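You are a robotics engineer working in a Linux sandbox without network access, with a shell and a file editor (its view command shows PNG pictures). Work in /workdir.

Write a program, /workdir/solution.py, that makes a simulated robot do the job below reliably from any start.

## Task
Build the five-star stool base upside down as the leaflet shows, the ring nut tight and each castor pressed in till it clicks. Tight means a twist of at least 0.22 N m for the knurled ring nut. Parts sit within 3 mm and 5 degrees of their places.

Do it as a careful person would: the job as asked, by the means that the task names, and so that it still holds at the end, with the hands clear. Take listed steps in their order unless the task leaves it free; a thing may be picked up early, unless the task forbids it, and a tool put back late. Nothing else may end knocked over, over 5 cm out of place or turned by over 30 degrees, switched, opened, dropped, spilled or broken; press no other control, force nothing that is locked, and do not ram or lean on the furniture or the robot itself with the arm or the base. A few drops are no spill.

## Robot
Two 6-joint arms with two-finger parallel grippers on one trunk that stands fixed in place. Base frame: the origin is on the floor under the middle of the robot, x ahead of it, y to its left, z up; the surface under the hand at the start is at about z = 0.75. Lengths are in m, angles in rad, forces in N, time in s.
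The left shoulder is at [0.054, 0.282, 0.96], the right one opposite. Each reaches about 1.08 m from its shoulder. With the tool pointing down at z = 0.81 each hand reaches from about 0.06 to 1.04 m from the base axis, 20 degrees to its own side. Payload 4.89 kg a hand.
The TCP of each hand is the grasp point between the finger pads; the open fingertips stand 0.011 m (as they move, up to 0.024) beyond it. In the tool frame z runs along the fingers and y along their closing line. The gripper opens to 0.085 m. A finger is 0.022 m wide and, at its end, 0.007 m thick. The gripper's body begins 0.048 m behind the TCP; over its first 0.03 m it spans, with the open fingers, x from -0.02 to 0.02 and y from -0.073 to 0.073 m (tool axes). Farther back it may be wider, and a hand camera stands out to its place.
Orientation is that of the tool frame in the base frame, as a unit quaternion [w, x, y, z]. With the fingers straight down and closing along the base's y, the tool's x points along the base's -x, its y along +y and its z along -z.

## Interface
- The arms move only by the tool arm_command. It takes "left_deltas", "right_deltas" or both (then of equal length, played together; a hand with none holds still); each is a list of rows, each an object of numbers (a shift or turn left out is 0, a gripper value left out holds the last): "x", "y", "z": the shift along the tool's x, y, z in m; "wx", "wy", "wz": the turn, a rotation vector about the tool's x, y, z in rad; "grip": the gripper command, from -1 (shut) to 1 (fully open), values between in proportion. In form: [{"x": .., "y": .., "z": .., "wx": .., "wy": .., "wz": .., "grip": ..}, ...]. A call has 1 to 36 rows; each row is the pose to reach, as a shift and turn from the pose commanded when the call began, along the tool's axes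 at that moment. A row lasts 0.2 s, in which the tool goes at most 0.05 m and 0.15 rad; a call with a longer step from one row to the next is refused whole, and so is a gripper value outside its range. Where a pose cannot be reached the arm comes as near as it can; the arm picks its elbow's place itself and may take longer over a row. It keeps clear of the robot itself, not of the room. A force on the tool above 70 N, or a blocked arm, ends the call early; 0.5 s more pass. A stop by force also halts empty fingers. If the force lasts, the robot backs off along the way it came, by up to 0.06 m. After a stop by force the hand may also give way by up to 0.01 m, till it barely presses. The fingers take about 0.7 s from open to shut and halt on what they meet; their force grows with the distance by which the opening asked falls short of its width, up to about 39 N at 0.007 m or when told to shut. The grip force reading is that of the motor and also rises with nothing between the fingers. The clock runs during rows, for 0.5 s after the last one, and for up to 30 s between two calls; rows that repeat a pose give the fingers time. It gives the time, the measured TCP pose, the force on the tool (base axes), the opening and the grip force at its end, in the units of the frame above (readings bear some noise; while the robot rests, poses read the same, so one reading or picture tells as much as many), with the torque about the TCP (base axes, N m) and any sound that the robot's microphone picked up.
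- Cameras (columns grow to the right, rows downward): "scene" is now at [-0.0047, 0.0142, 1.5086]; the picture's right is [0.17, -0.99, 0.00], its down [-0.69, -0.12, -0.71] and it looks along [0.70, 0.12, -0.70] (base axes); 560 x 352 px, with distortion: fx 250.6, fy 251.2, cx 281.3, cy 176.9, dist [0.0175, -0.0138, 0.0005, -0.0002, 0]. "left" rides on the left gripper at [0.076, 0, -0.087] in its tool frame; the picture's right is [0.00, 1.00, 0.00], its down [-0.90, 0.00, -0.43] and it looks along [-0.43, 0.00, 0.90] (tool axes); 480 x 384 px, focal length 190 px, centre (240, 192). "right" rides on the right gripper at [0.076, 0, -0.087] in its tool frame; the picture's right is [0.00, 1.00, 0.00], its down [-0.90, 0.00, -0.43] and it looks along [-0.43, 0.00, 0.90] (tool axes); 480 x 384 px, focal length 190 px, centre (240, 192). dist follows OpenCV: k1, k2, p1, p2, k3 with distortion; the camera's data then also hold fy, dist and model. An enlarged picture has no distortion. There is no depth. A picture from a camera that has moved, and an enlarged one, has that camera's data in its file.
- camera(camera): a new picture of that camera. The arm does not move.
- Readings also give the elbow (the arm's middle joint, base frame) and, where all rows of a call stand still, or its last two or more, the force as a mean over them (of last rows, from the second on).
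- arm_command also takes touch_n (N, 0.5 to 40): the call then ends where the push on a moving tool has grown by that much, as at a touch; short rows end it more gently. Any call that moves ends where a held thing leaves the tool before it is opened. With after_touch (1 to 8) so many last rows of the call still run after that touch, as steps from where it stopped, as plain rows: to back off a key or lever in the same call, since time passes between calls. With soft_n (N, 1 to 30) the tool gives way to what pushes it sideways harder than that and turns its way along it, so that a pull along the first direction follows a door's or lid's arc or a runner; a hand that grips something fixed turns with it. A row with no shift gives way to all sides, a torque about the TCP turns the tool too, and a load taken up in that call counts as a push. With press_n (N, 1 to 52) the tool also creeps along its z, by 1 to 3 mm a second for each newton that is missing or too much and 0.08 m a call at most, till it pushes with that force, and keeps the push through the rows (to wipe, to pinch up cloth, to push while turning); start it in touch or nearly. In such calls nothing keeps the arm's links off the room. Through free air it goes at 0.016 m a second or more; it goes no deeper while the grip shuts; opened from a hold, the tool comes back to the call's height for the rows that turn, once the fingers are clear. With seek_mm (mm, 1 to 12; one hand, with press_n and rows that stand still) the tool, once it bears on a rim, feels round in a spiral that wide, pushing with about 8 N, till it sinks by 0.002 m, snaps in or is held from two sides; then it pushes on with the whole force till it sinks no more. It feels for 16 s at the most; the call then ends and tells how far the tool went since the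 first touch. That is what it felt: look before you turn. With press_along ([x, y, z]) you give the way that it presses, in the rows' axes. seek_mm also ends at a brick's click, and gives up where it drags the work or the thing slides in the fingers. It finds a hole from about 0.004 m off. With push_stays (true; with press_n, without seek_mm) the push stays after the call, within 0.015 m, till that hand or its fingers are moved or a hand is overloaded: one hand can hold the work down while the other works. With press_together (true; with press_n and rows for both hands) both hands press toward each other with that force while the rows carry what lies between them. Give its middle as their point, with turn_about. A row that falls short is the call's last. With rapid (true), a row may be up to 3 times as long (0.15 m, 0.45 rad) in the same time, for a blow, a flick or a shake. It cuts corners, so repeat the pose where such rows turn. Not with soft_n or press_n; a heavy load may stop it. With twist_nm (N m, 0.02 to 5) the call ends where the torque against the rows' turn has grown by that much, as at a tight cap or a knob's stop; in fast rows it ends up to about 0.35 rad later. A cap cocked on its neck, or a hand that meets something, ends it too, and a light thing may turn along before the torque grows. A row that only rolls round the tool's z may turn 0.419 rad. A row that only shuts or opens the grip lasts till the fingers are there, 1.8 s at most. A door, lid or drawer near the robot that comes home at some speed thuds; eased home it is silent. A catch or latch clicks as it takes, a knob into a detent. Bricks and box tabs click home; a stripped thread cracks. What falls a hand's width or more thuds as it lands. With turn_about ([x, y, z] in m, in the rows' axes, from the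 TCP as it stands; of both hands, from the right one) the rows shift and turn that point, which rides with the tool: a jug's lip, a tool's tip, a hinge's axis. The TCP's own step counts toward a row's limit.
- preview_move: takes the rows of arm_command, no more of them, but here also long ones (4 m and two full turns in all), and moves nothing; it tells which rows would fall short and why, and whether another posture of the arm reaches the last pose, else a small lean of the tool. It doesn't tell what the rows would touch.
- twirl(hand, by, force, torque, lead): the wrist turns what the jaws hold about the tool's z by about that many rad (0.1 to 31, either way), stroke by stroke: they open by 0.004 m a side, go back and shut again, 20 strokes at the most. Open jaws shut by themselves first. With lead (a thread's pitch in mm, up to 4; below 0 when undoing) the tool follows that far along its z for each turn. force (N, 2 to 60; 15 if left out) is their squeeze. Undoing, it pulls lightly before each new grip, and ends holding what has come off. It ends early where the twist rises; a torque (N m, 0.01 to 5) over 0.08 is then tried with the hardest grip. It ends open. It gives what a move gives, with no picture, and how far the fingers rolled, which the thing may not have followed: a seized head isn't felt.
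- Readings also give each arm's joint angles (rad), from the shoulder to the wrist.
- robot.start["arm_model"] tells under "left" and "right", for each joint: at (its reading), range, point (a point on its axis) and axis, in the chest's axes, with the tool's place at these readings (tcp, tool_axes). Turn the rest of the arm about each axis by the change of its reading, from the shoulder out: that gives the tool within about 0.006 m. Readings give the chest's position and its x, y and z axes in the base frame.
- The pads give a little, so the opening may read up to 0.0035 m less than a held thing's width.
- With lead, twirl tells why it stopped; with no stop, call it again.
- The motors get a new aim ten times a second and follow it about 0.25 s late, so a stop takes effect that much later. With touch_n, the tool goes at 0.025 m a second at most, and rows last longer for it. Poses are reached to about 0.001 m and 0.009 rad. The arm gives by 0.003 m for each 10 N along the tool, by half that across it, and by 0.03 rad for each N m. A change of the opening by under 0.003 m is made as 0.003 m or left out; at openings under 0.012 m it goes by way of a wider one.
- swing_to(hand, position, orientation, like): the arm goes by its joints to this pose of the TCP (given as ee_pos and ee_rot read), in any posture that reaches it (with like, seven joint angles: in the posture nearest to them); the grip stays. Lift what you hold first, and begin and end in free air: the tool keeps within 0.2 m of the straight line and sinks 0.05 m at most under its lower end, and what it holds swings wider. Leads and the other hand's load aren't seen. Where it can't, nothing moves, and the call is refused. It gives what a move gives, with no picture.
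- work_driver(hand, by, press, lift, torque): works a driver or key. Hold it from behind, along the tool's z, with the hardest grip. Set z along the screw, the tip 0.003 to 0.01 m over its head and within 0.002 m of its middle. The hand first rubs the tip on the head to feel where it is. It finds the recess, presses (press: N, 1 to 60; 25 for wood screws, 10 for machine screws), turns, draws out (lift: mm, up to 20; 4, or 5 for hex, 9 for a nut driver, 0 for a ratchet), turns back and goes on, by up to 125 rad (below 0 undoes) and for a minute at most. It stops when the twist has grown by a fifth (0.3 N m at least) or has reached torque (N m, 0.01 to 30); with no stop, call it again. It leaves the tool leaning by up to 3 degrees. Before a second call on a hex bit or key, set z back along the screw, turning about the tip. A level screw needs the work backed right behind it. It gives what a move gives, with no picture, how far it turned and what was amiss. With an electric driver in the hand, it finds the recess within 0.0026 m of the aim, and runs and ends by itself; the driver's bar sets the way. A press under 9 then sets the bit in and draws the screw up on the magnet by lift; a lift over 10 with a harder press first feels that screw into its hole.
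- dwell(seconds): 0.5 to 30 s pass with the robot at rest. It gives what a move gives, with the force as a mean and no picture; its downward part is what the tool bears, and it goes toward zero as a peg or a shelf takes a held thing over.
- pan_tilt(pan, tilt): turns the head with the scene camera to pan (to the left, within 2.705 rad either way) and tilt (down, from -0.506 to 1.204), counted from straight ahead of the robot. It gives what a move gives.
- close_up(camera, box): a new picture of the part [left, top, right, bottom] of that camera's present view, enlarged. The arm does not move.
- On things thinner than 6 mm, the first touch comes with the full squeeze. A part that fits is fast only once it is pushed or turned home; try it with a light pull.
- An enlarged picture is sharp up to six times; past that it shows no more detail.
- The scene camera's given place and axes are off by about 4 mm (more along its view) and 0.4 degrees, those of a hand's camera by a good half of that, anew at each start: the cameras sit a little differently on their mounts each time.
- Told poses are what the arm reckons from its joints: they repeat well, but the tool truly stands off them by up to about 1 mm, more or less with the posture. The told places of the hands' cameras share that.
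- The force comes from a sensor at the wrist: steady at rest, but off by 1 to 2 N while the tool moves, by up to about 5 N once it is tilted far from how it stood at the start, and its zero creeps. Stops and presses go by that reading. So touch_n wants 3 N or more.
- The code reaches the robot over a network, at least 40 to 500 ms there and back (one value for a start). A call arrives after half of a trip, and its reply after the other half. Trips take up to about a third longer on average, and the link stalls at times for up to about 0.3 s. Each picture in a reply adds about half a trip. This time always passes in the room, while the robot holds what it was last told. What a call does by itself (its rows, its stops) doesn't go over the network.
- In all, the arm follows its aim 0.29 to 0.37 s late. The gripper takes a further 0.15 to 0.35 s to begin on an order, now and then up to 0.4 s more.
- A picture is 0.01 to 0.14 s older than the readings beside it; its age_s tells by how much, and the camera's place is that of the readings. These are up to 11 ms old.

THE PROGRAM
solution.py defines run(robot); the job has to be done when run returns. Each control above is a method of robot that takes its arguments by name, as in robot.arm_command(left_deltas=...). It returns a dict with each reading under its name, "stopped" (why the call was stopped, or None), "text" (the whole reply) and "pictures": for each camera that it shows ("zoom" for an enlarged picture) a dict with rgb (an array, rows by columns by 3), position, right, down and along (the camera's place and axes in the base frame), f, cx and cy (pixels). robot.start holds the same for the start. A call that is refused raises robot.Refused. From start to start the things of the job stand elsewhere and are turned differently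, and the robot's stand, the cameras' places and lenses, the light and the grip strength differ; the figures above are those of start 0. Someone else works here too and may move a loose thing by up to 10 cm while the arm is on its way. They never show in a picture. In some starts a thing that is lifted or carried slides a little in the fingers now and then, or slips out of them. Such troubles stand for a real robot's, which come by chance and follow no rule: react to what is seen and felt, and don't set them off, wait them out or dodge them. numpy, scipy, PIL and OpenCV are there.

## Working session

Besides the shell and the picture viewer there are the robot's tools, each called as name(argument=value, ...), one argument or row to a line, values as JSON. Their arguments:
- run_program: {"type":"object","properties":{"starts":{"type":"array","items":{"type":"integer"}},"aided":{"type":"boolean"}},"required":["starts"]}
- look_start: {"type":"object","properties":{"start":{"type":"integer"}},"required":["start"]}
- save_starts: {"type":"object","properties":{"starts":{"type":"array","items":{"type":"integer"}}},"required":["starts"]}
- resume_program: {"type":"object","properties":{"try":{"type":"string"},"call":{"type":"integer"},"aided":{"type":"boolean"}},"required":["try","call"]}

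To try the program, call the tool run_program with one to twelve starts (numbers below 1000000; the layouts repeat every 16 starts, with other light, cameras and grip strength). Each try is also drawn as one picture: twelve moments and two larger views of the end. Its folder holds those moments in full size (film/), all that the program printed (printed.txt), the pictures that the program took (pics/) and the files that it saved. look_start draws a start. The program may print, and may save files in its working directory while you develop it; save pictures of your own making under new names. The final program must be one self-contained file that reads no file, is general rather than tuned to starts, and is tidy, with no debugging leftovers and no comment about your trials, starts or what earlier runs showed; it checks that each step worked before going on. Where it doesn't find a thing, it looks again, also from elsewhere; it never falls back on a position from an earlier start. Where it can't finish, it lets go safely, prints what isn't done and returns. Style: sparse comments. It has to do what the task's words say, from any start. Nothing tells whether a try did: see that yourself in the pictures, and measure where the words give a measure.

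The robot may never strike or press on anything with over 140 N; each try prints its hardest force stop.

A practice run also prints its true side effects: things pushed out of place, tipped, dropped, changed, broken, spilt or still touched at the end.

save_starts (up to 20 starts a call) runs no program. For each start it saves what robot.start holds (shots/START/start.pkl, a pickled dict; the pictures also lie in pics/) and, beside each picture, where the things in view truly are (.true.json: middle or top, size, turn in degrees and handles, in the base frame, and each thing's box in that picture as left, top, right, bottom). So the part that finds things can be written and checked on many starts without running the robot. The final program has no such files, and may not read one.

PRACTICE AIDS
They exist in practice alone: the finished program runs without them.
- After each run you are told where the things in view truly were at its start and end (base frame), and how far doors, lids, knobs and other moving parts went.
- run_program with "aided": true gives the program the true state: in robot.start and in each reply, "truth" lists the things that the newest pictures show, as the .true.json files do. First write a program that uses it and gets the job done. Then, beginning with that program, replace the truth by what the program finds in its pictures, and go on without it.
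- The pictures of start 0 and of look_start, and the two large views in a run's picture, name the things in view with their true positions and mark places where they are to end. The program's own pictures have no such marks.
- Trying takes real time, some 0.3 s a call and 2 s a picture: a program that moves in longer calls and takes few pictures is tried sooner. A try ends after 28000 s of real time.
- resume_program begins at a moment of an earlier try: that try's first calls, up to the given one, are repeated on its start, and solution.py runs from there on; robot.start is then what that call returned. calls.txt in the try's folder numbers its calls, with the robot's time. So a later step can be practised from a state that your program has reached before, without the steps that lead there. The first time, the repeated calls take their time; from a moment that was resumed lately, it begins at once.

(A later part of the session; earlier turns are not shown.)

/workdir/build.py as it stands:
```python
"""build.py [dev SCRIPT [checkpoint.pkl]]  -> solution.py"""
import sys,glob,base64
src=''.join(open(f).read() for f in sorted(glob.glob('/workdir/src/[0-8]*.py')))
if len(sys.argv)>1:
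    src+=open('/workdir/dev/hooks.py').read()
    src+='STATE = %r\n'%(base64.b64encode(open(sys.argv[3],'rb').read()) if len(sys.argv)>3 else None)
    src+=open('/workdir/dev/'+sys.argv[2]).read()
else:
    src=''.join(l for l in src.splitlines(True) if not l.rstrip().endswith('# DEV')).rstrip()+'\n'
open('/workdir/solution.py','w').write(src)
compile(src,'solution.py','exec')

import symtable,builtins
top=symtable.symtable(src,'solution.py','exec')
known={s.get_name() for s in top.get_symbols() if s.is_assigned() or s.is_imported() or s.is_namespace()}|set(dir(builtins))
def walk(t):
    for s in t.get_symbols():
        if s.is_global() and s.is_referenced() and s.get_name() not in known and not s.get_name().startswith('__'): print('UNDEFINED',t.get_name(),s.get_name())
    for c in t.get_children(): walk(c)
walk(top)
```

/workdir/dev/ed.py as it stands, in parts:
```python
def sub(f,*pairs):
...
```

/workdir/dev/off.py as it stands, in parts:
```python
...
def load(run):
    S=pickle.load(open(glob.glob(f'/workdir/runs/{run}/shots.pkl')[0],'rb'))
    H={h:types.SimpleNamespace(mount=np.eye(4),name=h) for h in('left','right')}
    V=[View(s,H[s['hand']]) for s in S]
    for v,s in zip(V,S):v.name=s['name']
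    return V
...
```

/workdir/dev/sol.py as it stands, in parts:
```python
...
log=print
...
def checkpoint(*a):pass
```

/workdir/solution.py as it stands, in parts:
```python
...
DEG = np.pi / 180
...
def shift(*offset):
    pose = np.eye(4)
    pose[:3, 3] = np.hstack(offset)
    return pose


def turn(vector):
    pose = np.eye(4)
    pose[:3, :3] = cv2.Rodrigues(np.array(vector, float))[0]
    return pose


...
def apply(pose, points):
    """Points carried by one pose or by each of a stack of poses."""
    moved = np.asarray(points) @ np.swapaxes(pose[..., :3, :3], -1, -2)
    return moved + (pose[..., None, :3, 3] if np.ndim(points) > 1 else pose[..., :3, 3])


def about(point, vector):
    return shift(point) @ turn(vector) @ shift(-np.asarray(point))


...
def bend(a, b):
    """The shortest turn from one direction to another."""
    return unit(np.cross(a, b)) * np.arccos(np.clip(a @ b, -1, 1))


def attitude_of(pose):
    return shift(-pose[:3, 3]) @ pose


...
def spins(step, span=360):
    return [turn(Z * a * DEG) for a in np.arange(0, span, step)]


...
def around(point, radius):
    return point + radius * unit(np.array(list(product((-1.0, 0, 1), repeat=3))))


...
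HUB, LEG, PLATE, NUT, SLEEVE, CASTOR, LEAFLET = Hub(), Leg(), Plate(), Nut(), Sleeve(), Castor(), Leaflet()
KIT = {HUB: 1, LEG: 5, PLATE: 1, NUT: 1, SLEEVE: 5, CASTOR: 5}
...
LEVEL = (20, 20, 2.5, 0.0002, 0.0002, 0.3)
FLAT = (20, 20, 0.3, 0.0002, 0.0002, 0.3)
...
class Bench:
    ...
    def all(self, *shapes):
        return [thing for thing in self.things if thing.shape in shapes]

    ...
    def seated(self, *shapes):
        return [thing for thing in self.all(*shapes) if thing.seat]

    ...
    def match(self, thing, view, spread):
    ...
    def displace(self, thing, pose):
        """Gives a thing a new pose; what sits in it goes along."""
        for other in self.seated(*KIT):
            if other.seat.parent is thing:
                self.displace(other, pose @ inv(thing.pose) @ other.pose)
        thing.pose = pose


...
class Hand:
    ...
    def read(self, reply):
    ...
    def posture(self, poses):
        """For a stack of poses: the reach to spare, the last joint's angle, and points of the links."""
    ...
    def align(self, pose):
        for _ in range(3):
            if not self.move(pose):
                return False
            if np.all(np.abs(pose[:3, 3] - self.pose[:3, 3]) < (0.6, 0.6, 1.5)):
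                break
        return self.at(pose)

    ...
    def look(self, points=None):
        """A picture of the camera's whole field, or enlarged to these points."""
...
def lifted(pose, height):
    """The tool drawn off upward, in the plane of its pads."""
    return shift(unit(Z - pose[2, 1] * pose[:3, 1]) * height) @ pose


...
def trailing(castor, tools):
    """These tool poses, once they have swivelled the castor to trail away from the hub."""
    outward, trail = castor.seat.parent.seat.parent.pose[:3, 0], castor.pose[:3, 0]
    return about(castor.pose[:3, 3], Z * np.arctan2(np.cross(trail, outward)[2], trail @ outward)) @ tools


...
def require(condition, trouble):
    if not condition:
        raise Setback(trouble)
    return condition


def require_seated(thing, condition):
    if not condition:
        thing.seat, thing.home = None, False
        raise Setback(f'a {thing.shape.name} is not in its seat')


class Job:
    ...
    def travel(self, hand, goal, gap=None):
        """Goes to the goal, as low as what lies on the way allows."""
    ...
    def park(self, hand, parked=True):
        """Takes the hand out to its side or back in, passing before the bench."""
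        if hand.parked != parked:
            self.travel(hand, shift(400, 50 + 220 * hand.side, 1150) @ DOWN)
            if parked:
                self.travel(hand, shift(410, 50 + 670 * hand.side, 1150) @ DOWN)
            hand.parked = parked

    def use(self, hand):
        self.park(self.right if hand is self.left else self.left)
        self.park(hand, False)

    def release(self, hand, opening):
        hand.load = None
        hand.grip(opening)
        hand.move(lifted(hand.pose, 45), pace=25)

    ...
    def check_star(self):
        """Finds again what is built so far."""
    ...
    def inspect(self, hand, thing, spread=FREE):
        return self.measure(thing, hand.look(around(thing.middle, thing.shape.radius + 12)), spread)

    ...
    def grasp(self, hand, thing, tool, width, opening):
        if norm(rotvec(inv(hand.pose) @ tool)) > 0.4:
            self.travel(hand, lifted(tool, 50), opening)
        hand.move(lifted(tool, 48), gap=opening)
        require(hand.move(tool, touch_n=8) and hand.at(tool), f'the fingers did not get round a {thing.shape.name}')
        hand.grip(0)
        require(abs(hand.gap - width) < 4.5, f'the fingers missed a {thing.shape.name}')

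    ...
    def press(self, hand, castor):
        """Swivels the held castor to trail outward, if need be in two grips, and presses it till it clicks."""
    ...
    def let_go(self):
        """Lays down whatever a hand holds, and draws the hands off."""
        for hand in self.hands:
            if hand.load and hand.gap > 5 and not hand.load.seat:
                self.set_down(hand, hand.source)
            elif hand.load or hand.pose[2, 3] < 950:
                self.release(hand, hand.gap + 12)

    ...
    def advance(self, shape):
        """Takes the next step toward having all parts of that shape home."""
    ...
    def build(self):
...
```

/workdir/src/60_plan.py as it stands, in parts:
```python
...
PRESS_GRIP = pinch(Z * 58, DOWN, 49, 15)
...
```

```bash
cd /workdir && cat src/10_geom.py src/20_shapes.py; cat dev/legs.py | cut -c1-200; cat dev/yaws.py; cat dev/ed.py; cat dev/hooks.py dev/full.py
```

```text
"""Builds the five-star stool base: hub, legs, plate, ring nut, sleeves, castors.

Parts are found and measured by fitting edge models to the hand cameras' pictures.
Lengths are in mm, angles in rad, and poses are 4 x 4 matrices in the base frame.
"""
from collections import namedtuple
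from functools import cached_property, reduce
from itertools import cycle, product

import cv2
import numpy as np
from numpy.linalg import inv, norm
from scipy.spatial.distance import cdist
from scipy.spatial.transform import Rotation

X, Y, Z = np.eye(3)
DEG = np.pi / 180
TABLE = 750.0
BOARD = 9.0


# ---------------------------------------------------------------- geometry

def shift(*offset):
    pose = np.eye(4)
    pose[:3, 3] = np.hstack(offset)
    return pose


def turn(vector):
    pose = np.eye(4)
    pose[:3, :3] = cv2.Rodrigues(np.array(vector, float))[0]
    return pose


def frame(x, y, z, origin):
    pose = np.eye(4)
    pose[:3] = np.column_stack([x, y, z, origin])
    return pose


def apply(pose, points):
    """Points carried by one pose or by each of a stack of poses."""
    moved = np.asarray(points) @ np.swapaxes(pose[..., :3, :3], -1, -2)
    return moved + (pose[..., None, :3, 3] if np.ndim(points) > 1 else pose[..., :3, 3])


def about(point, vector):
    return shift(point) @ turn(vector) @ shift(-np.asarray(point))


def rotvec(pose):
    return Rotation.from_matrix(pose[:3, :3]).as_rotvec()


def unit(v):
    return v / (norm(v, axis=-1, keepdims=True) + 1e-12)


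def bend(a, b):
    """The shortest turn from one direction to another."""
    return unit(np.cross(a, b)) * np.arccos(np.clip(a @ b, -1, 1))


def attitude_of(pose):
    return shift(-pose[:3, 3]) @ pose


def level(angle):
    return np.array([np.cos(angle), np.sin(angle), 0])


def tilt_of(pose):
    return np.arccos(np.clip(pose[..., 2, 2], -1, 1))


def spins(step, span=360):
    return [turn(Z * a * DEG) for a in np.arange(0, span, step)]


def leans(*angles):
    return [np.eye(4)] + [turn(level(a * DEG) * b * DEG) for b in angles for a in range(0, 360, 45)]


def around(point, radius):
    return point + radius * unit(np.array(list(product((-1.0, 0, 1), repeat=3))))


def disc(radius, step):
    side = np.arange(-(radius // step), radius // step + 1) * step
    x, y = np.meshgrid(side, side)
    return np.dstack([x, y, 0.0 * x])[np.hypot(x, y) <= radius]


# ---------------------------------------------------------------- part models

def slab(v, low, high):
    return np.abs(v - (low + high) / 2) - (high - low) / 2


def common(*distances):
    return reduce(np.maximum, distances)


def joined(*distances):
    return reduce(np.minimum, distances)


def radial(x, y):
    return np.sqrt(x * x + y * y)


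def ring(radius, z, x=0, y=0, arc=(0, 360), spacing=2.0):
    count = max(int((arc[1] - arc[0]) * DEG * radius / spacing), 20)
    a = np.linspace(*arc, count, endpoint=False) * DEG
    return np.column_stack([x + radius * np.cos(a), y + radius * np.sin(a), z + 0 * a,
                            -np.sin(a), np.cos(a), 0 * a])


def line(*corners, spacing=2.0):
    rows = []
    for p, q in zip(np.array(corners, float), np.array(corners[1:], float)):
        count = max(int(norm(q - p) / spacing), 2)
        part = (np.arange(count)[:, None] + 0.7) / (count + 0.4)
        rows.append(np.hstack([p + part * (q - p), np.tile(unit(q - p), (count, 1))]))
    return np.vstack(rows)


def placed(pose, edges):
    edges = np.vstack(edges)
    return np.hstack([apply(pose, edges[:, :3]), edges[:, 3:] @ pose[:3, :3].T])


def mirrored(*edges):
    return [*edges, placed(np.diag([1.0, -1, 1, 1]), edges)]


class Shape:
    """A rigid part: a distance function, sharp edges (point, tangent) or, seen from low down, a profile, and the
    blunt edges and round flanks that show in outline only. It lies on the flat in one of its rests, against
    other things in one of its tumbles, and may be let go in one of its landings, each at a cost. Twins are turns
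    after which it looks much the same, ups are the axes that may stand plumb. Its stroke is how far it goes into
    its seat; the fingers may leave it proud by so much."""
    RAY = np.cumsum(np.geomspace(0.8, 5, 48)).astype(np.float32)
    blunt = flanks = profile = twins = ()
    round, ups = False, (Z,)
    rests = yaws = (np.eye(4),)
    landings = [(np.eye(4), 0)]
    tumbles = [spin @ turn(Y * tilt * DEG) for tilt in range(0, 181, 20)
               for spin in spins(360 / (1 + int(17 * np.sin(tilt * DEG))))]
    grain, cover, stroke, proud = 3.0, 0.25, 0.0, 3.0

    def __init__(self):
        self.edges = np.vstack(self.edges)
        self.middle = np.array(self.middle, float)
        self.radius = norm(self.edges[:, :3] - self.middle, axis=1).max()
        _, first = np.unique(self.edges[:, :3] // 7, axis=0, return_index=True)
        self.hull = self.edges[first, :3]
        self.sketches = {}

    def hides(self, points, eye):
        points = points.astype(np.float32)
        ray = unit(eye.astype(np.float32) - points)
        steps = self.RAY[self.RAY < 1.5 * self.radius]
        x, y, z = (points[:, k, None] + ray[:, k, None] * steps for k in range(3))
        return (self.solid(x, y, z) < -0.2).any(axis=1)

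    def outline(self, eye):
        """The edges that show from a point given in the part's own frame."""
        edges = [*self.profile] if self.profile and unit(eye - self.middle)[2] < 0.4 else [self.edges]
        for edge in self.blunt:
            edges.append(edge[self.solid(*(edge[:, :3] + 1.5 * unit(edge[:, :3] - eye)).T) > -0.15])
        for pose, radius, low, high in self.flanks:
            x, y, _ = apply(inv(pose), eye)
            half = np.arccos(min(radius / (np.hypot(x, y) + 1e-9), 1))
            for side in (-half, half):
                foot = radius * level(np.arctan2(y, x) + side)
                edge = placed(pose, [line(foot + Z * low, foot + Z * high, spacing=1.2)])
                edges.append(edge[self.solid(*edge[:, :3].T) < 0.5])
        edges = np.vstack(edges)
        edges = edges[np.abs((unit(eye - edges[:, :3]) * edges[:, 3:]).sum(axis=1)) < 0.96]
        return edges[~self.hides(edges[:, :3], eye)]

    def sketch(self, eye):
        """A thinned outline, shared between nearby viewpoints."""
        offset = eye - self.middle
        key = (*np.round(unit(offset) * 6).astype(int), round(2 * np.log(norm(offset))))
        if key not in self.sketches:
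            edges = self.outline(eye)
            edges = edges if len(edges) > 20 else self.edges
            self.sketches[key] = edges[np.linspace(0, len(edges) - 1, 110).astype(int)]
        return self.sketches[key]

    def distance(self, pose, points):
        local = (points - pose[:3, 3]) @ pose[:3, :3]
        return self.solid(local[..., 0], local[..., 1], local[..., 2])

    def bottom(self, pose):
        return apply(pose, self.edges[:, :3])[:, 2].min()


class Hub(Shape):
    name, colours, middle, yaws = 'hub', ('dark',), (0, 0, 36), spins(6, 72)
    edges = [placed(spin, mirrored(
        line((27.24, 0, 36), (27.24, 11.4, 36), (39.1, 11.4, 36), (39.1, 6.5, 36),
             (52.36, 6.5, 36), (52.36, 30.3, 36), (48.69, 35.37, 36)),
        line((52.36, 0, 1.6), (52.36, 30.3, 1.6), (48.69, 35.37, 1.6), spacing=3),
        line((52.36, 6.5, 6), (52.36, 6.5, 35), spacing=4))) for spin in spins(72)]
    edges += [ring(18.67, 65.8)]

    @staticmethod
    def solid(x, y, z):
        r = radial(x, y)
        a = np.abs((np.arctan2(y, x) + 36 * DEG) % (72 * DEG) - 36 * DEG)
        u, v = r * np.cos(a), r * np.sin(a)
        body = common(u - 52.36, r * np.cos(a - 36 * DEG) - 60.18, slab(z, 0, 36))
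        slot = common(4 - z, 27.24 - u, joined(v - 6.5, common(u - 39.1, v - 11.4)))
        return joined(common(body, -slot), common(r - 22.4, r + z - 86, slab(z, 0, 65.8)))


class Leg(Shape):
    """Its frame is the hub's when it sits in the first slot."""
    name, colours, middle, yaws = 'leg', ('dark', 'light'), (118, 0, 28), spins(4)
    flanks = [(shift(193, 0, 0), 15.25, 4, 32)]
    tumbles = ([turn(X * roll * DEG) for roll in (0, -25, 25, -90, 90, 180)]
               + [turn(Y * pitch * DEG) for pitch in (-16, -8, 8, 16)])
    landings = [(turn(X * roll * DEG), abs(roll) / 12) for roll in (0, 31, -31, 128, -128)]
    grain, stroke, ups = 4.0, 33.5, (Z, Y, -Y, -Z)

    def __init__(self):
        def rim(x, inset=0.0, drop=0.0):
            return x, self.half_width(x) - inset, self.height(x) - drop

        half = [line((27.7, 0, 36), (27.7, 10.95, 36), (38.7, 10.95, 36), (38.7, 6.05, 36),
                     (53.2, 6.05, 36), rim(53.2), spacing=1.2),
                line(rim(53.2, drop=1), rim(177, drop=1), spacing=4),
                line((27.7, 10.95, 9), (27.7, 10.95, 36), spacing=3),
                line((53.2, 14.6, 33), (53.2, 14.6, 0), (177, 9.5, 0), spacing=8)]
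        for near in 59.56 + 28.69 * np.arange(4):
            a, b = rim(near, 2.67), rim(near + 24.54, 2.67)
            half.append(line((a[0], 0, a[2]), a, b, (b[0], 0, b[2]), spacing=2.5))
        self.edges = mirrored(*half) + [ring(15.35, 33.8, 193, spacing=1.2), ring(8.0, 33.3, 193)]
        self.profile = [ring(15.3, z, 193, spacing=1.5) for z in (1.2, 33.8)] + mirrored(
            *half[:2],
            line((27.7, 10.95, 36), (27.7, 10.95, 6), (38.7, 10.95, 6), (38.7, 10.95, 36), spacing=1.5),
            line((53.2, 0, 0), (53.2, 14.6, 1), (53.2, 14.6, 33), spacing=1.5),
            line((53.2, 14.6, 1), (181, 9.3, 1), spacing=3))
        super().__init__()

    @staticmethod
    def half_width(x):
        return 14.64 - 0.04167 * (x - 53)

    @staticmethod
    def height(x):
        return 35.9 - 0.0913 * (x - 53)

    def solid(self, x, y, z):
        v = np.abs(y)
        tee = joined(common(slab(x, 27.7, 38.7), v - 10.95), common(slab(x, 30, 56), v - 6.05))
        beam = common(slab(x, 53.2, 181), v - self.half_width(x), z - self.height(x) + 1, -z)
        boss = common(slab(radial(x - 193, y), 8.3, 15.25), slab(z, 0, 33.8))
        return joined(common(tee, slab(z, 5, 36)), beam, boss)


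class Plate(Shape):
    name, colours, middle, round = 'retaining plate', ('light', 'wood'), (0, 0, 10), True
    stroke = 30.0
    edges = [ring(48.45, 4.2), ring(48.45, 0, spacing=6), ring(27.7, 16), ring(22.86, 16),
             ring(22.86, 1.4)]

    @staticmethod
    def solid(x, y, z):
        r = radial(x, y)
        return joined(common(slab(r, 22.86, 48.45), slab(z, 0, 4.2)),
                      common(slab(r, 22.86, 27.7), slab(z, 0, 16)))


class Nut(Shape):
    name, colours, middle, round = 'ring nut', ('red',), (0, 0, 8), True
    stroke, proud = 14.0, 10.5
    edges = [ring(28.17, 15.4), ring(22.6, 15.4), ring(22.6, 1.5), ring(28.17, 0.5, spacing=4)]

    @staticmethod
    def solid(x, y, z):
        return common(slab(radial(x, y), 22.6, 28.17), slab(z, 0, 15.4))


class Sleeve(Shape):
    name, colours, middle, round = 'sleeve', ('light',), (0, 0, 15), True
    rests = [np.eye(4)] + [spin @ turn(Y * 80 * DEG) for spin in spins(15)] + [turn(Y * np.pi)]
    landings = [*zip(rests, (0, 5)), *((turn(Y * 108 * DEG) @ spin, 12) for spin in spins(30, 180))]
    edges = [ring(11.5, 23.5, spacing=1.2), ring(11.5, 20, spacing=1.5), ring(5.7, 22.6, spacing=1.2),
             ring(7.7, 0.6, spacing=0.8), ring(5.7, 0.3, spacing=1.2)]
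    flanks = [(np.eye(4), 8.0, 2.5, 20)]
    grain, stroke, proud, ups = 2.0, 20.0, 10.5, (Z, -Z)

    @staticmethod
    def solid(x, y, z):
        r = radial(x, y)
        outer = joined(common(r - 8, r - z - 7.1, slab(z, 0, 23)), common(r - 11.5, slab(z, 20, 23.5)))
        return common(outer, 5.7 + np.maximum(z - 22.6, 0) - r)


class Castor(Shape):
    """Its origin is the stem's tip; the stem runs along z and the wheels trail along x."""
    name, colours, middle, yaws = 'castor', ('dark',), (16, 0, 58.1), spins(12)
    stroke, proud, ups = 19.1, 8.0, (Y, -Y, Z)
    AXLE = frame(Z, -X, -Y, middle)
    rests = [turn(X * 90 * DEG), turn(X * -90 * DEG), turn(Y * 108 * DEG), turn(Y * -73 * DEG)]
    landings = [*zip(rests, (0, 0.7, 1.4, 2.1)), (turn(Y * -100 * DEG), 12)]
    tumbles = [*map(inv, Shape.tumbles)]
    twins = [turn(Y * a * DEG) @ flip for a in range(0, 360, 4) for flip in spins(180)]
    edges = mirrored(placed(AXLE, [
        ring(15.86, 24.5, spacing=3), ring(20.86, 24.5), ring(23.4, 6.86), ring(29.3, 21.1, arc=(98, 256)),
        line((-4, 29, 0), (-4, 29, 21), spacing=1.5), line((-7.1, -28.4, 0), (-7.1, -28.4, 21), spacing=1.5),
        line((-3.6, 26, 0), (-3.6, 26, 21)), line((-6.4, -25.4, 0), (-6.4, -25.4, 21))]))
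    edges += [ring(4.2, 0), ring(9, 19.1), ring(9, 21.6)]
    blunt = mirrored(placed(AXLE, [ring(23.44, 24.5), ring(24.88, 23.05), ring(24.88, 8.3)]))
    blunt += [ring(5.4, 1.2, spacing=0.8)]
    flanks = [(AXLE, 24.9, 9, 22), (AXLE, 24.9, -22, -9), (AXLE, 29.3, -21, 21),
              (np.eye(4), 5.45, 2, 18), (np.eye(4), 9.15, 22, 32)]

    @staticmethod
    def solid(x, y, z):
        r, q, v = radial(x - 16, z - 58.1), radial(x, y), np.abs(y)
        wheels = common(r - 24.88, slab(v, 6.86, 24.5), (r + np.abs(v - 15.68) - 32.25) * 0.7)
        hood = common(slab(r, 26.2, 29.3), v - 21.1, z + 0.054 * x - 53.4)
        stem = joined(common(q - 5.4, q - z - 4.2, slab(z, 0, 30)), common(q - 9, slab(z, 19.1, 42)))
        return joined(wheels, hood, stem, common(r - 20, v - 7))


class Board(Shape):
    """A plywood board with round posts, each given as x, y, radius and height."""
    colours, middle, grain = ('wood',), (0, 0, BOARD), 6.0
    yaws = [turn(Z * a * DEG) for a in range(-40, 41, 2)]

    def __init__(self, name, length, posts):
        self.name, self.half, self.posts = name, (length / 2, 107.3), posts
        a, b = self.half
        self.edges = mirrored(line((a, 0, BOARD), (a, b, BOARD), (-a, b, BOARD), (-a, 0, BOARD), spacing=5))
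        self.edges += [ring(radius, height, x, y)[::2] for x, y, radius, height in posts if radius > 10]
        super().__init__()

    def solid(self, x, y, z):
        posts = [common(radial(x - a, y - b) - radius, z - height) for a, b, radius, height in self.posts]
        return joined(common(np.abs(x) - self.half[0], np.abs(y) - self.half[1], z - BOARD), *posts)

    def bottom(self, pose):
        return pose[2, 3]


class Leaflet(Shape):
    name, colours, middle, yaws = 'leaflet', ('light',), (10, 0, 17), Board.yaws
    grain, cover = 8.0, -1.0
    edges = mirrored(line((0, 0, 0), (0, 212, 0), (60, 212, 104), spacing=6))

    @staticmethod
    def solid(x, y, z):
        return common(slab(x, 0, 191), np.abs(y) - 212, z - 262, 0.5 * z - 0.866 * x)


HUB, LEG, PLATE, NUT, SLEEVE, CASTOR, LEAFLET = Hub(), Leg(), Plate(), Nut(), Sleeve(), Castor(), Leaflet()
KIT = {HUB: 1, LEG: 5, PLATE: 1, NUT: 1, SLEEVE: 5, CASTOR: 5}
SEATS = {
    HUB: (None, []),
    LEG: (HUB, spins(72)),
    PLATE: (HUB, [shift(Z * 36)]),
    NUT: (PLATE, [shift(Z * 16)]),
    SLEEVE: (LEG, [shift(193, 0, 13.8)]),
    CASTOR: (SLEEVE, [shift(Z * 4.4)]),
}
HOLDERS = [(-149.5 + 70 * k, 20 if k % 2 else -51.5, 11.5, 27.0) for k in range(5)]
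LEG_BOARD = Board('leg board', 410, [(151, 41, 11.5, 19.0)])
CASTOR_BOARD = Board('castor board', 369, HOLDERS + [(-149 + 67.5 * k, 76.5, 5, 17.0) for k in range(5)])


import numpy as np
# start: hub yaw, plate xy, legs (x, y, yaw)
R={
1003:(159,(735,228),[(768,114,-73),(640,301,143),(775,340,71),(854,225,-1),(637,161,-145)]),
2004:(87,(723,218),[(754,105,-74),(628,293,143),(764,331,70),(842,214,-2),(623,154,-146)]),
3013:(-57,(718,119),[(750,5,-73),(759,232,70),(625,194,142),(837,115,-2),(618,54,-146)]),
4006:(88,(721,220),[(754,104,-73),(627,292,142),(762,330,69),(839,214,-2),(622,152,-146)]),
5015:(88,(729,178),[(634,252,143),(769,292,71),(763,64,-73),(848,177,-1),(631,112,-146)]),
6008:(85,(736,281),[(767,165,-75),(783,391,68),(636,218,-148),(856,271,-4),(646,358,140)]),
7001:(-77,(744,248),[(629,219,-165),(681,350,122),(821,340,51),(855,202,-22),(736,129,-93)]),
8010:(-126,(729,232),[(633,303,144),(767,345,71),(766,119,-72),(848,237,3),(633,161,-143)]),
9004:(-58,(719,129),[(626,204,142),(761,242,70),(751,15,-73),(838,125,-2),(619,65,-146)]),
10013:(-128,(739,225),[(644,298,143),(778,337,71),(772,110,-73),(857,222,-1),(640,157,-145)]),
11008:(-65,(717,181),[(633,265,135),(771,287,64),(835,162,-8),(729,62,-85),(610,127,-153)]),
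12001:(159,(735,227),[(770,112,-73),(776,339,71),(641,300,143),(856,222,-2),(637,160,-145)]),
13010:(-57,(715,130),[(748,16,-73),(621,204,143),(757,242,70),(834,126,-2),(616,63,-145)]),
14003:(14,(732,230),[(639,305,141),(779,339,65),(764,115,-73),(851,226,-1),(632,163,-145)]),
15006:(88,(730,329),[(636,405,141),(771,442,70),(630,264,-146),(849,325,-2),(761,215,-74)]),
16015:(159,(730,230),[(770,342,71),(635,304,142),(762,115,-74),(849,226,-2),(630,165,-147)]),
}
w=lambda a:(a+36)%72-36
rel=[w(np.degrees(np.arctan2(y-c[1],x-c[0]))-h) for h,c,L in R.values() for x,y,_ in L]
off=np.median(rel); print('slot offset',off)
for s,(h,c,L) in R.items():
    L=sorted(L,key=lambda l:l[2])
    side=[np.radians(w(np.degrees(np.arctan2(y-c[1],x-c[0]))-h-off))*119 for x,y,_ in L]
    print(s,'sideways mm',np.round(side,1),'turn',np.round([w(a-h-off) for *_,a in L],1))
import pickle,sys,numpy as np,re
d='/workdir/runs/'+sys.argv[1]
T=pickle.load(open(d+'/truth.pkl','rb'))
marks=[(int(l[1:].split()[0]),l.split('] ',1)[1][:34].strip()) for l in open(d+'/log.txt') if re.search(r'\] (carry|SETBACK|.*twist|.*snap|.*straight)',l)]
w=lambda a:(a+36)%72-36
last=None;state={};hub=None
for call,tr in T:
    while marks and marks[0][0]<call:
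        m=marks.pop(0)
        if len(sys.argv)>2 or 'SETBACK' in m[1] or 'nut' in m[1] or 'plate' in m[1]: print('     ',*m)
    for t in tr:
        if t['name']=='slotted hub': hub=t
    if not hub: continue
    for t in tr:
        if t['name']=='aluminium leg' and t['centre'][2]<0.7695 and np.linalg.norm(np.subtract(t['centre'],hub['centre']))<0.13:
            state[round(t['yaw']/72)%5]=t['yaw']
    now=(hub['yaw'],[state[k] for k in sorted(state)])
    if now!=last and state: print(call,'hub',hub['centre'][:2],now[0],'legs',now[1],'rel',[w(a-now[0]+18) for a in now[1]])
    last=now
def sub(f,*pairs):
    f='/workdir/src/'+f
    import glob; f=glob.glob(f+'*')[0]
    s=open(f).read()
    for a,b in zip(pairs[::2],pairs[1::2]):
        if isinstance(a,tuple):
            assert s.count(a[0])==1,(f,a,s.count(a[0]))
            i=s.index(a[0]);j=s.index(a[1],i) if a[1] else len(s);s=s[:i]+b+s[j:];continue
        assert s.count(a)==1,(f,a,s.count(a))
        s=s.replace(a,b)
    open(f,'w').write(s)

# DEV HOOKS
import pickle, time, base64
np.set_printoptions(precision=2, suppress=True, linewidth=200)
RECORDS, CALLS, LOG = [], [0], open('log.txt', 'w')
SHAPES = {s.name: s for s in (*KIT, LEAFLET, LEG_BOARD, CASTOR_BOARD)}
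CLOCK, TRUTH = [0], []
def log(*a):
    print(f'[{CALLS[0]} t{CLOCK[0]:.0f} c{time.process_time():.0f}]', *[round(float(x), 2) if isinstance(x, (float, np.floating)) else x for x in a], file=LOG, flush=True)
def note(thing, view, match):
    if match.pose is None: return log('  see', thing.shape.name, 'nothing')
    d = apply(match.pose, thing.shape.middle) - thing.middle
    log('  see#%d' % len(RECORDS), thing.shape.name, round(match.score, 2), 'moved', d, rotvec(match.pose @ inv(thing.pose)) / DEG, 'at', match.pose[:3, 3], 'tilt', tilt_of(match.pose) / DEG)
    RECORDS.append(dict(call=view.call, shape=thing.shape.name, before=thing.pose, pose=match.pose, score=match.score, mount=view.hand.mount, cast=view.hand.cast,
                        pic=view.meta, screens=[(getattr(s, 'name', None) or 2 * s.side, p) for s, p in view.screens]))
    pickle.dump(RECORDS, open('records.pkl', 'wb'))
_vi = View.__init__
def _view_init(self, picture, hand):
    _vi(self, picture, hand); self.call = CALLS[0]; self.meta = {k: v for k, v in picture.items() if k != 'rgb'}
View.__init__ = _view_init
class Spy:
    def __init__(s, r): s._r = r; s.start = r.start; s.Refused = r.Refused
    def __getattr__(s, n):
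        def f(**k):
            CALLS[0] += 1
            out = getattr(s._r, n)(**k)
            CLOCK[0] = out.get('clock', CLOCK[0])
            if out.get('stopped'): log('   STOP', n, out['stopped'].replace('the force on the tool changed by as much as was asked', 'TOUCH').split('; the commanded pose now')[0][:400])
            extra = {k: v for k, v in out.items() if k not in s._r.start and k not in ('stopped', 'text', 'pictures', 'truth', 'taken') and not any(w in k for w in ('mean force', 'joints allow', 'of its own', 'stopped in row', '_ee_', 'contact_force', 'wrist_torque', 'finger_gap', 'grasp_force', 'joint angles', 'elbow', 'chest', 'head pan', 'clock'))}
            if extra: log('   EXTRA', n, str(extra)[:400])
            if 'truth' in out and n in ('camera', 'close_up'):
                TRUTH.append((CALLS[0], out['truth'])); pickle.dump(TRUTH, open('truth.pkl', 'wb'))
            return out
        return f
def checkpoint(job, name=''):
    T = job.bench.things
    state = dict(things=[(t.shape.name, t.pose, t.seat and (t.seat.parent and T.index(t.seat.parent), t.seat.place), {k: v for k, v in vars(t).items() if k not in ('shape', 'pose', 'seat')}) for t in T],
                 hands=[(h.mount, h.cast, h.calibrated, h.camera, {k: v for k, v in h.lens.items() if k != 'rgb'}) for h in job.hands], site=job.planner.site, poses=[(h.pose, h.parked) for h in job.hands], call=CALLS[0])
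    pickle.dump(state, open('cp%d.pkl' % CALLS[0], 'wb'))
def restore(robot, blob):
    state = pickle.loads(base64.b64decode(blob)); CALLS[0] = state['call']; log('RESUMED', CALLS[0])
    robot.start = dict(robot.start, pictures={n: dict(h[4], rgb=np.zeros((384, 480, 3))) for n, h in zip(('left', 'right'), state['hands'])})
    job = Job(robot); T = job.bench.things
    for n, p, s, extra in state['things']: T.append(Thing(SHAPES[n], p)); vars(T[-1]).update(extra)
    for t, (n, p, s, _) in zip(T, state['things']): t.seat = s and Seat(None if s[0] is None else T[s[0]], s[1])
    for h, s in zip(job.hands, state['hands']):
        h.mount, h.cast, h.calibrated, h.camera = s[:4]
    return job
_run = run
def run(robot):
    t = time.time(); _run(Spy(robot)); log('END real', time.time() - t)
```

```bash
cd /workdir && cat src/30_vision.py | sed -n 150,342p; ls runs | tail -20; python3 - <<'E'
import pickle,glob
f=sorted(glob.glob('/workdir/runs/039*/truth.pkl'))[-1]
T=pickle.load(open(f,'rb'))
print(f,T[-1][0]);print(T[-1][1][:3])
E
```

```text
        edges = shape.outline(apply(inv(pose), self.eye))
        edges = edges[self.inset(apply(pose, edges[:, :3])) > 3]
        return edges[~self.screened(apply(pose, edges[:, :3]))]

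    def trace(self, pose, edges):
        points = apply(pose, edges[:, :3])
        pixels = self.project(points)
        tangents = unit(self.project(points + 0.1 * edges[:, 3:] @ pose[:3, :3].T) - pixels)
        return points, pixels, tangents[:, ::-1] * (-1, 1)


def camera_pose(picture):
    axes = np.column_stack([picture[k] for k in ('right', 'down', 'along')])
    return frame(*Rotation.from_matrix(axes).as_matrix().T, np.array(picture['position']) * 1000)


def best_views(views, shape, pose):
    """The view that shows the part best, and that camera's more enlarged ones that show its middle."""
    middle = apply(pose, shape.middle)
    best = max(views, key=lambda view: view.merit(middle, shape))
    return [best] + [view for view in views
                     if view.hand is best.hand and view.f > 1.5 * best.f and view.inset(middle) > 0]


def support(shape, pose, views):
    """The score is the share of the outline that the pictures confirm; the weight also grows with its length."""
    hits, length = [np.zeros(3)], 0
    for view in views:
        edges = view.visible(shape, pose)
        if len(edges):
            points, pixels, normals = view.trace(pose, edges)
            scale = view.scale(points.mean(axis=0))
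            offsets, found = view.edges_near(pixels, normals, max(1.3, 0.55 * scale))
            spots = (pixels + normals * offsets[:, None])[found] / scale
            length += (1 / np.maximum(1 - cdist(spots, spots), 0).sum(axis=1)).sum()
            hits.append(found)
    score = np.hstack(hits).mean()
    return Match(pose, score, length * score ** 1.3)


def misfit(view, pose, edges, pivot, reach):
    """Edge errors in pixels, and their slopes by a move of the part and by one of the camera."""
    points, pixels, normals = view.trace(pose, edges)
    reach = max(reach * view.scale(pivot), 1.8)
    offsets, found = view.edges_near(pixels, normals, reach)
    axes = view.pose[:3, :3]
    local = (points - view.eye) @ axes
    slope = np.column_stack([normals, -(normals * local[:, :2]).sum(axis=1) / local[:, 2]]) * view.f / local[:, 2:]
    by_part = np.hstack([slope @ axes.T, np.cross(points - pivot, slope @ axes.T)])
    by_camera = -np.hstack([slope, np.cross(local, slope)])
    return np.column_stack([offsets, 0 * offsets + 0.22 * reach, by_part, by_camera])[found]


def solve(rows, spread, drift):
    """A robust least-squares step, held to a prior of that spread from which it has drifted so far."""
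    offsets, widths, slopes = rows[:, 0], rows[:, 1], rows[:, 2:2 + len(spread)]
    stiffness = (1.5 / np.array(spread)) ** 2
    step = np.zeros(len(spread))
    for power in (0.5, 1, 1, 1, 2, 2):
        weights = (1 + ((offsets - slopes @ step) / widths) ** 2) ** -power
        step = np.linalg.solve(slopes.T @ (slopes * weights[:, None]) + np.diag(stiffness),
                               slopes.T @ (weights * offsets) - stiffness * drift)
    return step


def fit(shape, pose, views, spread=FREE, reaches=(3, 2.5, 2, 1.5, 1, 1, 0.6, 0.5)):
    drift = np.zeros(6)
    for k, reach in enumerate(reaches):
        if k % 3 == 0:
            seen = [(view, view.visible(shape, pose)) for view in views]
        pivot = apply(pose, shape.middle)
        rows = [misfit(view, pose, edges, pivot, reach) for view, edges in seen if len(edges)]
        if not rows:
            return Match(pose)
        step = solve(np.vstack(rows), spread, drift)
        drift += step
        pose = shift(step[:3]) @ about(pivot, step[3:]) @ pose
    return support(shape, pose, views)


def fit_mount(shape, poses, views):
    """Corrects the mount of the camera, so that the poses of one part in these views agree."""
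    hand, pose = views[0].hand, poses[0]
    for reach, tolerance in (0.6, 100), (1, 1), (0.6, 1), (0.5, 1):
        pivot, rows = apply(pose, shape.middle), []
        for own, view in zip(poses, views):
            rows.append(misfit(view, own, view.visible(shape, own), pivot, reach))
            rows[-1][:, 0] += rows[-1][:, 2:8] @ np.r_[apply(own, shape.middle) - pivot, rotvec(own @ inv(pose))]
            rows[-1][:, 1] *= tolerance
        drift = np.r_[np.zeros(6), hand.mount[:3, 3], rotvec(hand.mount)]
        step = solve(np.vstack(rows), FREE + (2.5, 2.5, 5, 0.005, 0.005, 0.005), drift)
        pose = shift(step[:3]) @ about(pivot, step[3:6]) @ pose
        poses = [pose] * len(views)
        hand.mount = hand.mount @ shift(step[6:9]) @ turn(step[9:])
    return support(shape, pose, views)


def rank(shape, view, attitude, places, blur):
    """How well the outline matches with the part's middle at each of these nearby places."""
    centre = places.mean(axis=0)
    pose = shift(centre) @ attitude @ shift(-shape.middle)
    edges = shape.sketch(apply(inv(pose), view.eye))
    points, _, normals = view.trace(pose, edges)
    maps = view.nearness(blur * view.scale(centre))
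    bins = np.rint(np.arctan2(normals[:, 1], normals[:, 0]) / np.pi * BINS).astype(np.int32) % BINS
    axes = view.pose[:3, :3]
    body, moves = np.float32((points - view.eye) @ axes), np.float32((places - centre) @ axes)
    zoom = np.float32(view.f) / (moves[:, 2:] + body[:, 2])
    u, v = (((moves[:, k, None] + body[:, k]) * zoom + np.float32(view.centre[k] + 1.5))
            .clip(0, int(view.size[k]) + 1).astype(np.int32) for k in (0, 1))
    values = maps.take((bins * maps.shape[1] + v) * maps.shape[2] + u)
    return values.sum(axis=1) / np.maximum((values >= 0).sum(axis=1), 0.8 * len(edges)) / 100


def propose(shape, view, guesses, blur):
    """Rough matches, best first, from (attitude, places) guesses."""
    rough = []
    for attitude, places in guesses:
        scores = rank(shape, view, attitude, places, blur)
        rough.append(Match(shift(places[scores.argmax()]) @ attitude @ shift(-shape.middle), scores.max()))
    return sorted(rough, key=lambda match: -match.score)


def apart(shape, a, b):
    """How far two poses of a part differ, in mm at its ends."""
    ends = shape.middle + shape.radius * np.array([Z, -Z] if shape.round else [X, -X, Y, Z])
    return norm(apply(a, ends) - apply(b, ends), axis=1).max()


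def distinct(shape, matches, count):
    kept = []
    for match in matches:
        if all(apart(shape, match.pose, other.pose) > 0.15 * shape.radius + 2 for other in kept):
            kept.append(match)
            if len(kept) == count:
                break
    return kept


def best_of(matches):
    return max(matches, key=lambda match: match.weight, default=Match())


def track(shape, views, attitudes, places, spread=FREE, tries=3):
    """The best match among these attitudes and places of the part's middle, refined."""
    rough = propose(shape, views[0], [(attitude, places) for attitude in attitudes], 0.45 * shape.grain)
    return best_of(fit(shape, match.pose, views, spread) for match in distinct(shape, rough, tries))


def settle(shape, match, views, spread=FREE):
    """Improves a match by trying tilts, turns and shifts round it, as far as the spread allows."""
    free = spread[3] > 0.1
    yaws = (0,) if shape.round else (0, -5 / shape.radius, 5 / shape.radius)
    tilts = leans(7, 16) if free else leans()
    for _ in range(3):
        middle = apply(match.pose, shape.middle)
        attitudes = [lean @ turn(Z * yaw) @ attitude_of(match.pose) for lean in tilts for yaw in yaws]
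        depths = (0, -5, 5) if spread is FREE else (0,)
        places = np.vstack([middle + disc(10, 0.6 * shape.grain) + unit(middle - views[0].eye) * d for d in depths])
        twins = shape.twins if middle[2] < TABLE + 50 else ()
        twin = track(shape, views, [attitude_of(match.pose) @ twin for twin in twins], middle[None], spread, 4)
        before, match = match, best_of([match, track(shape, views, attitudes, places, spread, 4)])
        if twin.weight > 1.08 * match.weight:
            match = twin
        if match.weight <= 1.05 * before.weight:
            break
    return match


def pivoted(shape, pose, tool, views):
    """The best match of a held part, which may have slid and turned between the pads, or a castor on its axle."""
    hinges = [(apply(tool, Z * 12), tool[:3, 1])]
    if shape is CASTOR and abs(pose[:3, 1] @ tool[:3, 1]) < 0.9:
        hinges.append((apply(pose, shape.middle), pose[:3, 1]))
    turned = [about(point, axis * angle * DEG) @ pose for point, axis in hinges for angle in range(-33, 34, 6)]
    steady = fit(shape, pose, views)
    match = best_of([steady] + [fit(shape, start, views) for start in turned])
    if match.score < 0.8:
        places = apply(shift(apply(pose, shape.middle)) @ attitude_of(views[0].pose), disc(14, 0.6 * shape.grain))
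        slid = track(shape, views, map(attitude_of, turned), places, tries=4)
        match = settle(shape, best_of([match, slid]), views)
    doubt = 0.05 + 0.3 * norm(bend(match.pose[:3, 2], steady.pose[:3, 2]))
    return steady if steady.weight > (1 - doubt) * match.weight else match


def flattened(shape, match, views):
    """The match made level, where the pictures bear that out as well."""
    up = max((match.pose[:3, :3] @ up for up in shape.ups), key=lambda v: v[2])
    middle, attitude = apply(match.pose, shape.middle), turn(bend(up, Z)) @ attitude_of(match.pose)
    flat = track(shape, views, [attitude], middle + disc(5, 1), LEVEL)
    return flat if flat.weight > 0.9 * match.weight else match


038_start96
038_start97
038_start98
039_start91
040_start10013
040_start1003
040_start2004
040_start3013
040_start4006
040_start5015
040_start6008
040_start7001
040_start8010
040_start9004
041_start11008
041_start12001
041_start13010
041_start14003
041_start15006
041_start16015
/workdir/runs/039_start91/truth.pkl 494
[{'name': 'slotted hub', 'centre': [0.736, 0.224, 0.783], 'size': [0.12, 0.114, 0.066], 'yaw': 159.0, 'tilt': 0, 'foot_top_z': [0.75, 0.816]}, {'name': 'aluminium leg', 'centre': [0.769, 0.113, 0.768], 'size': [0.182, 0.032, 0.036], 'yaw': -75.0, 'tilt': 0, 'foot_top_z': [0.75, 0.786]}, {'name': 'nylon sleeve', 'centre': [0.804, 0.411, 0.776], 'size': [0.023, 0.023, 0.024], 'yaw': 41.0, 'tilt': 0, 'foot_top_z': [0.764, 0.787]}]
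```

```bash
cd /workdir && cp -r src src_bak_041 && cd dev && cat > e1.py <<'E'
from ed import sub
sub('70',
"TIGHT = 0.4\n", "TIGHT = 0.4\nHINGE, BOSS = 40 * X, 193 * X\n",
"def seems_seated(thing, seat):", '''def skew(leg):
    """How far a leg is swung out of the middle of its slot's play."""
    x, y, _ = apply(inv(leg.seat.parent.pose @ leg.seat.place) @ leg.pose, BOSS) - HINGE
    return np.arctan2(y, x)


def seems_seated(thing, seat):''',
("    def regrip(self, castor):", "    def press(self, hand, castor):"), '''    def hover(self, castor):
        """Brings the left hand over a castor in its sleeve. Gives the grip to use, if the castor is there."""
        hand, sleeve = self.left, castor.seat.parent
        self.use(hand)
        castor.pose = shift(apply(sleeve.pose, Z * 6)) @ turn(bend(castor.pose[:3, 2], Z)) @ attitude_of(castor.pose)
        grips = np.array(spins(180)) @ PRESS_GRIP.pose
        tools = castor.pose @ grips
        first, last = (np.abs(hand.posture(poses).roll) > 2.85 for poses in (tools, trailing(castor, tools)))
        grip = grips[np.argmin(4 * first + 2 * last + (0, 1))]
        self.travel(hand, lifted(castor.pose @ grip, 55), 70)
        expected = castor.pose
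        if self.inspect(hand, castor, LEVEL) and norm(castor.pose[:3, 3] - expected[:3, 3]) < 10:
            return grip

    def regrip(self, castor):
        """Takes a castor that stands loose in its sleeve from straight above, and presses it."""
        hand, grip = self.left, self.hover(castor)
        require_seated(castor, grip is not None)
        self.grasp(hand, castor, castor.pose @ grip, PRESS_GRIP.width, 70)
        hand.load, hand.hold = castor, inv(grip)
        self.press(hand, castor)

''',
"    # the order of work\n", '''    def gauge(self):
        """Measures the hub and the legs from one viewpoint."""
        hand, hub = self.left, self.bench.seated(HUB)[0]
        self.check_star()
        pose, score, _ = self.bench.match(hub, hand.look(around(hub.middle, HUB.radius + 6)), FLAT)
        require(score > 0.45 and all(self.inspect(hand, leg, FLAT) for leg in self.bench.seated(LEG)),
                'the legs could not be measured')
        hub.pose = pose
        log('  gauge', score, np.arctan2(pose[1, 0], pose[0, 0]) / DEG, [(round(np.arctan2(leg.pose[1, 0], leg.pose[0, 0]) / DEG, 1), round(skew(leg) / DEG, 2)) for leg in self.bench.seated(LEG)])  # DEV

    def swing(self, castor):
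        """Takes a leg by its castor, and swings it to the middle of its play."""
        hand, leg, grip = self.left, castor.seat.parent.seat.parent, self.hover(castor)
        require(grip is not None, 'a castor is not where it was')
        self.grasp(hand, castor, castor.pose @ grip, PRESS_GRIP.width, 70)
        move = about(apply(leg.pose, HINGE), Z * -skew(leg))
        log('  straight', skew(leg) / DEG, castor.pose[:3, 3] - apply(leg.pose, BOSS))  # DEV
        hand.align(move @ trailing(castor, hand.pose))
        log('  swung', hand.force, hand.torque)  # DEV
        self.bench.displace(leg, move @ leg.pose)
        self.release(hand, 66)

    # the order of work
''',
("    def build(self):", None), '''    def build(self):
        for shape in KIT:
            setbacks = []
            for _ in range(50):
                lacking = self.lacking(shape)
                if not lacking or self.doubts > 7:
                    break
                try:
                    self.advance(shape)
                    checkpoint(self)  # DEV
                except (Setback, self.robot.Refused) as trouble:
                    print(f'Trying again: {trouble}.')
                    log('SETBACK', trouble)  # DEV
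                    setbacks.append(lacking)
                    self.doubts = setbacks.count(lacking)
            if self.lacking(shape):
                return False
        return True

    def even_out(self):
        """Sets each leg straight in its slot, since the nut leaves it some play. Tells whether all are."""
        for attempt in range(6):
            try:
                self.let_go()
                self.gauge()
                askew = [castor for castor in self.bench.seated(CASTOR)
                         if abs(skew(castor.seat.parent.seat.parent)) > min(0.4 + 0.1 * attempt, 0.8) * DEG]
                if not askew:
                    return True
                for castor in askew:
                    self.swing(castor)
            except (Setback, self.robot.Refused) as trouble:
                print(f'Trying again: {trouble}.')
                log('SETBACK', trouble)  # DEV
        return False

    def finish(self):
        for _ in range(3):
            try:
                self.let_go()
                for hand in self.hands:
                    self.park(hand)
                return
            except (Setback, self.robot.Refused) as trouble:
                print(f'Trying again: {trouble}.')


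def run(robot):
    job = Job(robot)
    done = job.build() and job.even_out()
    job.finish()
    undone = [f'fitting {job.lacking(shape)} x {shape.name}' for shape in KIT if job.lacking(shape)]
    print('The base is built.' if done else 'Not done: ' + ', '.join(undone or ['setting the legs straight']))
''')
E
python3 e1.py && cd .. && python3 build.py dev full.py && python3 -c "import ast;ast.parse(open('solution.py').read())"; grep -n "PRESS_GRIP" src/60_plan.py
```

```text
73:PRESS_GRIP = pinch(Z * 58, DOWN, 49, 15)
82:    CASTOR: [PRESS_GRIP, *tread_grips(), *stem_grips(),
206:            tools = np.vstack([legs @ GRIPS[LEG][0].pose, legs @ shift(193, 0, 20) @ PRESS_GRIP.pose])
```

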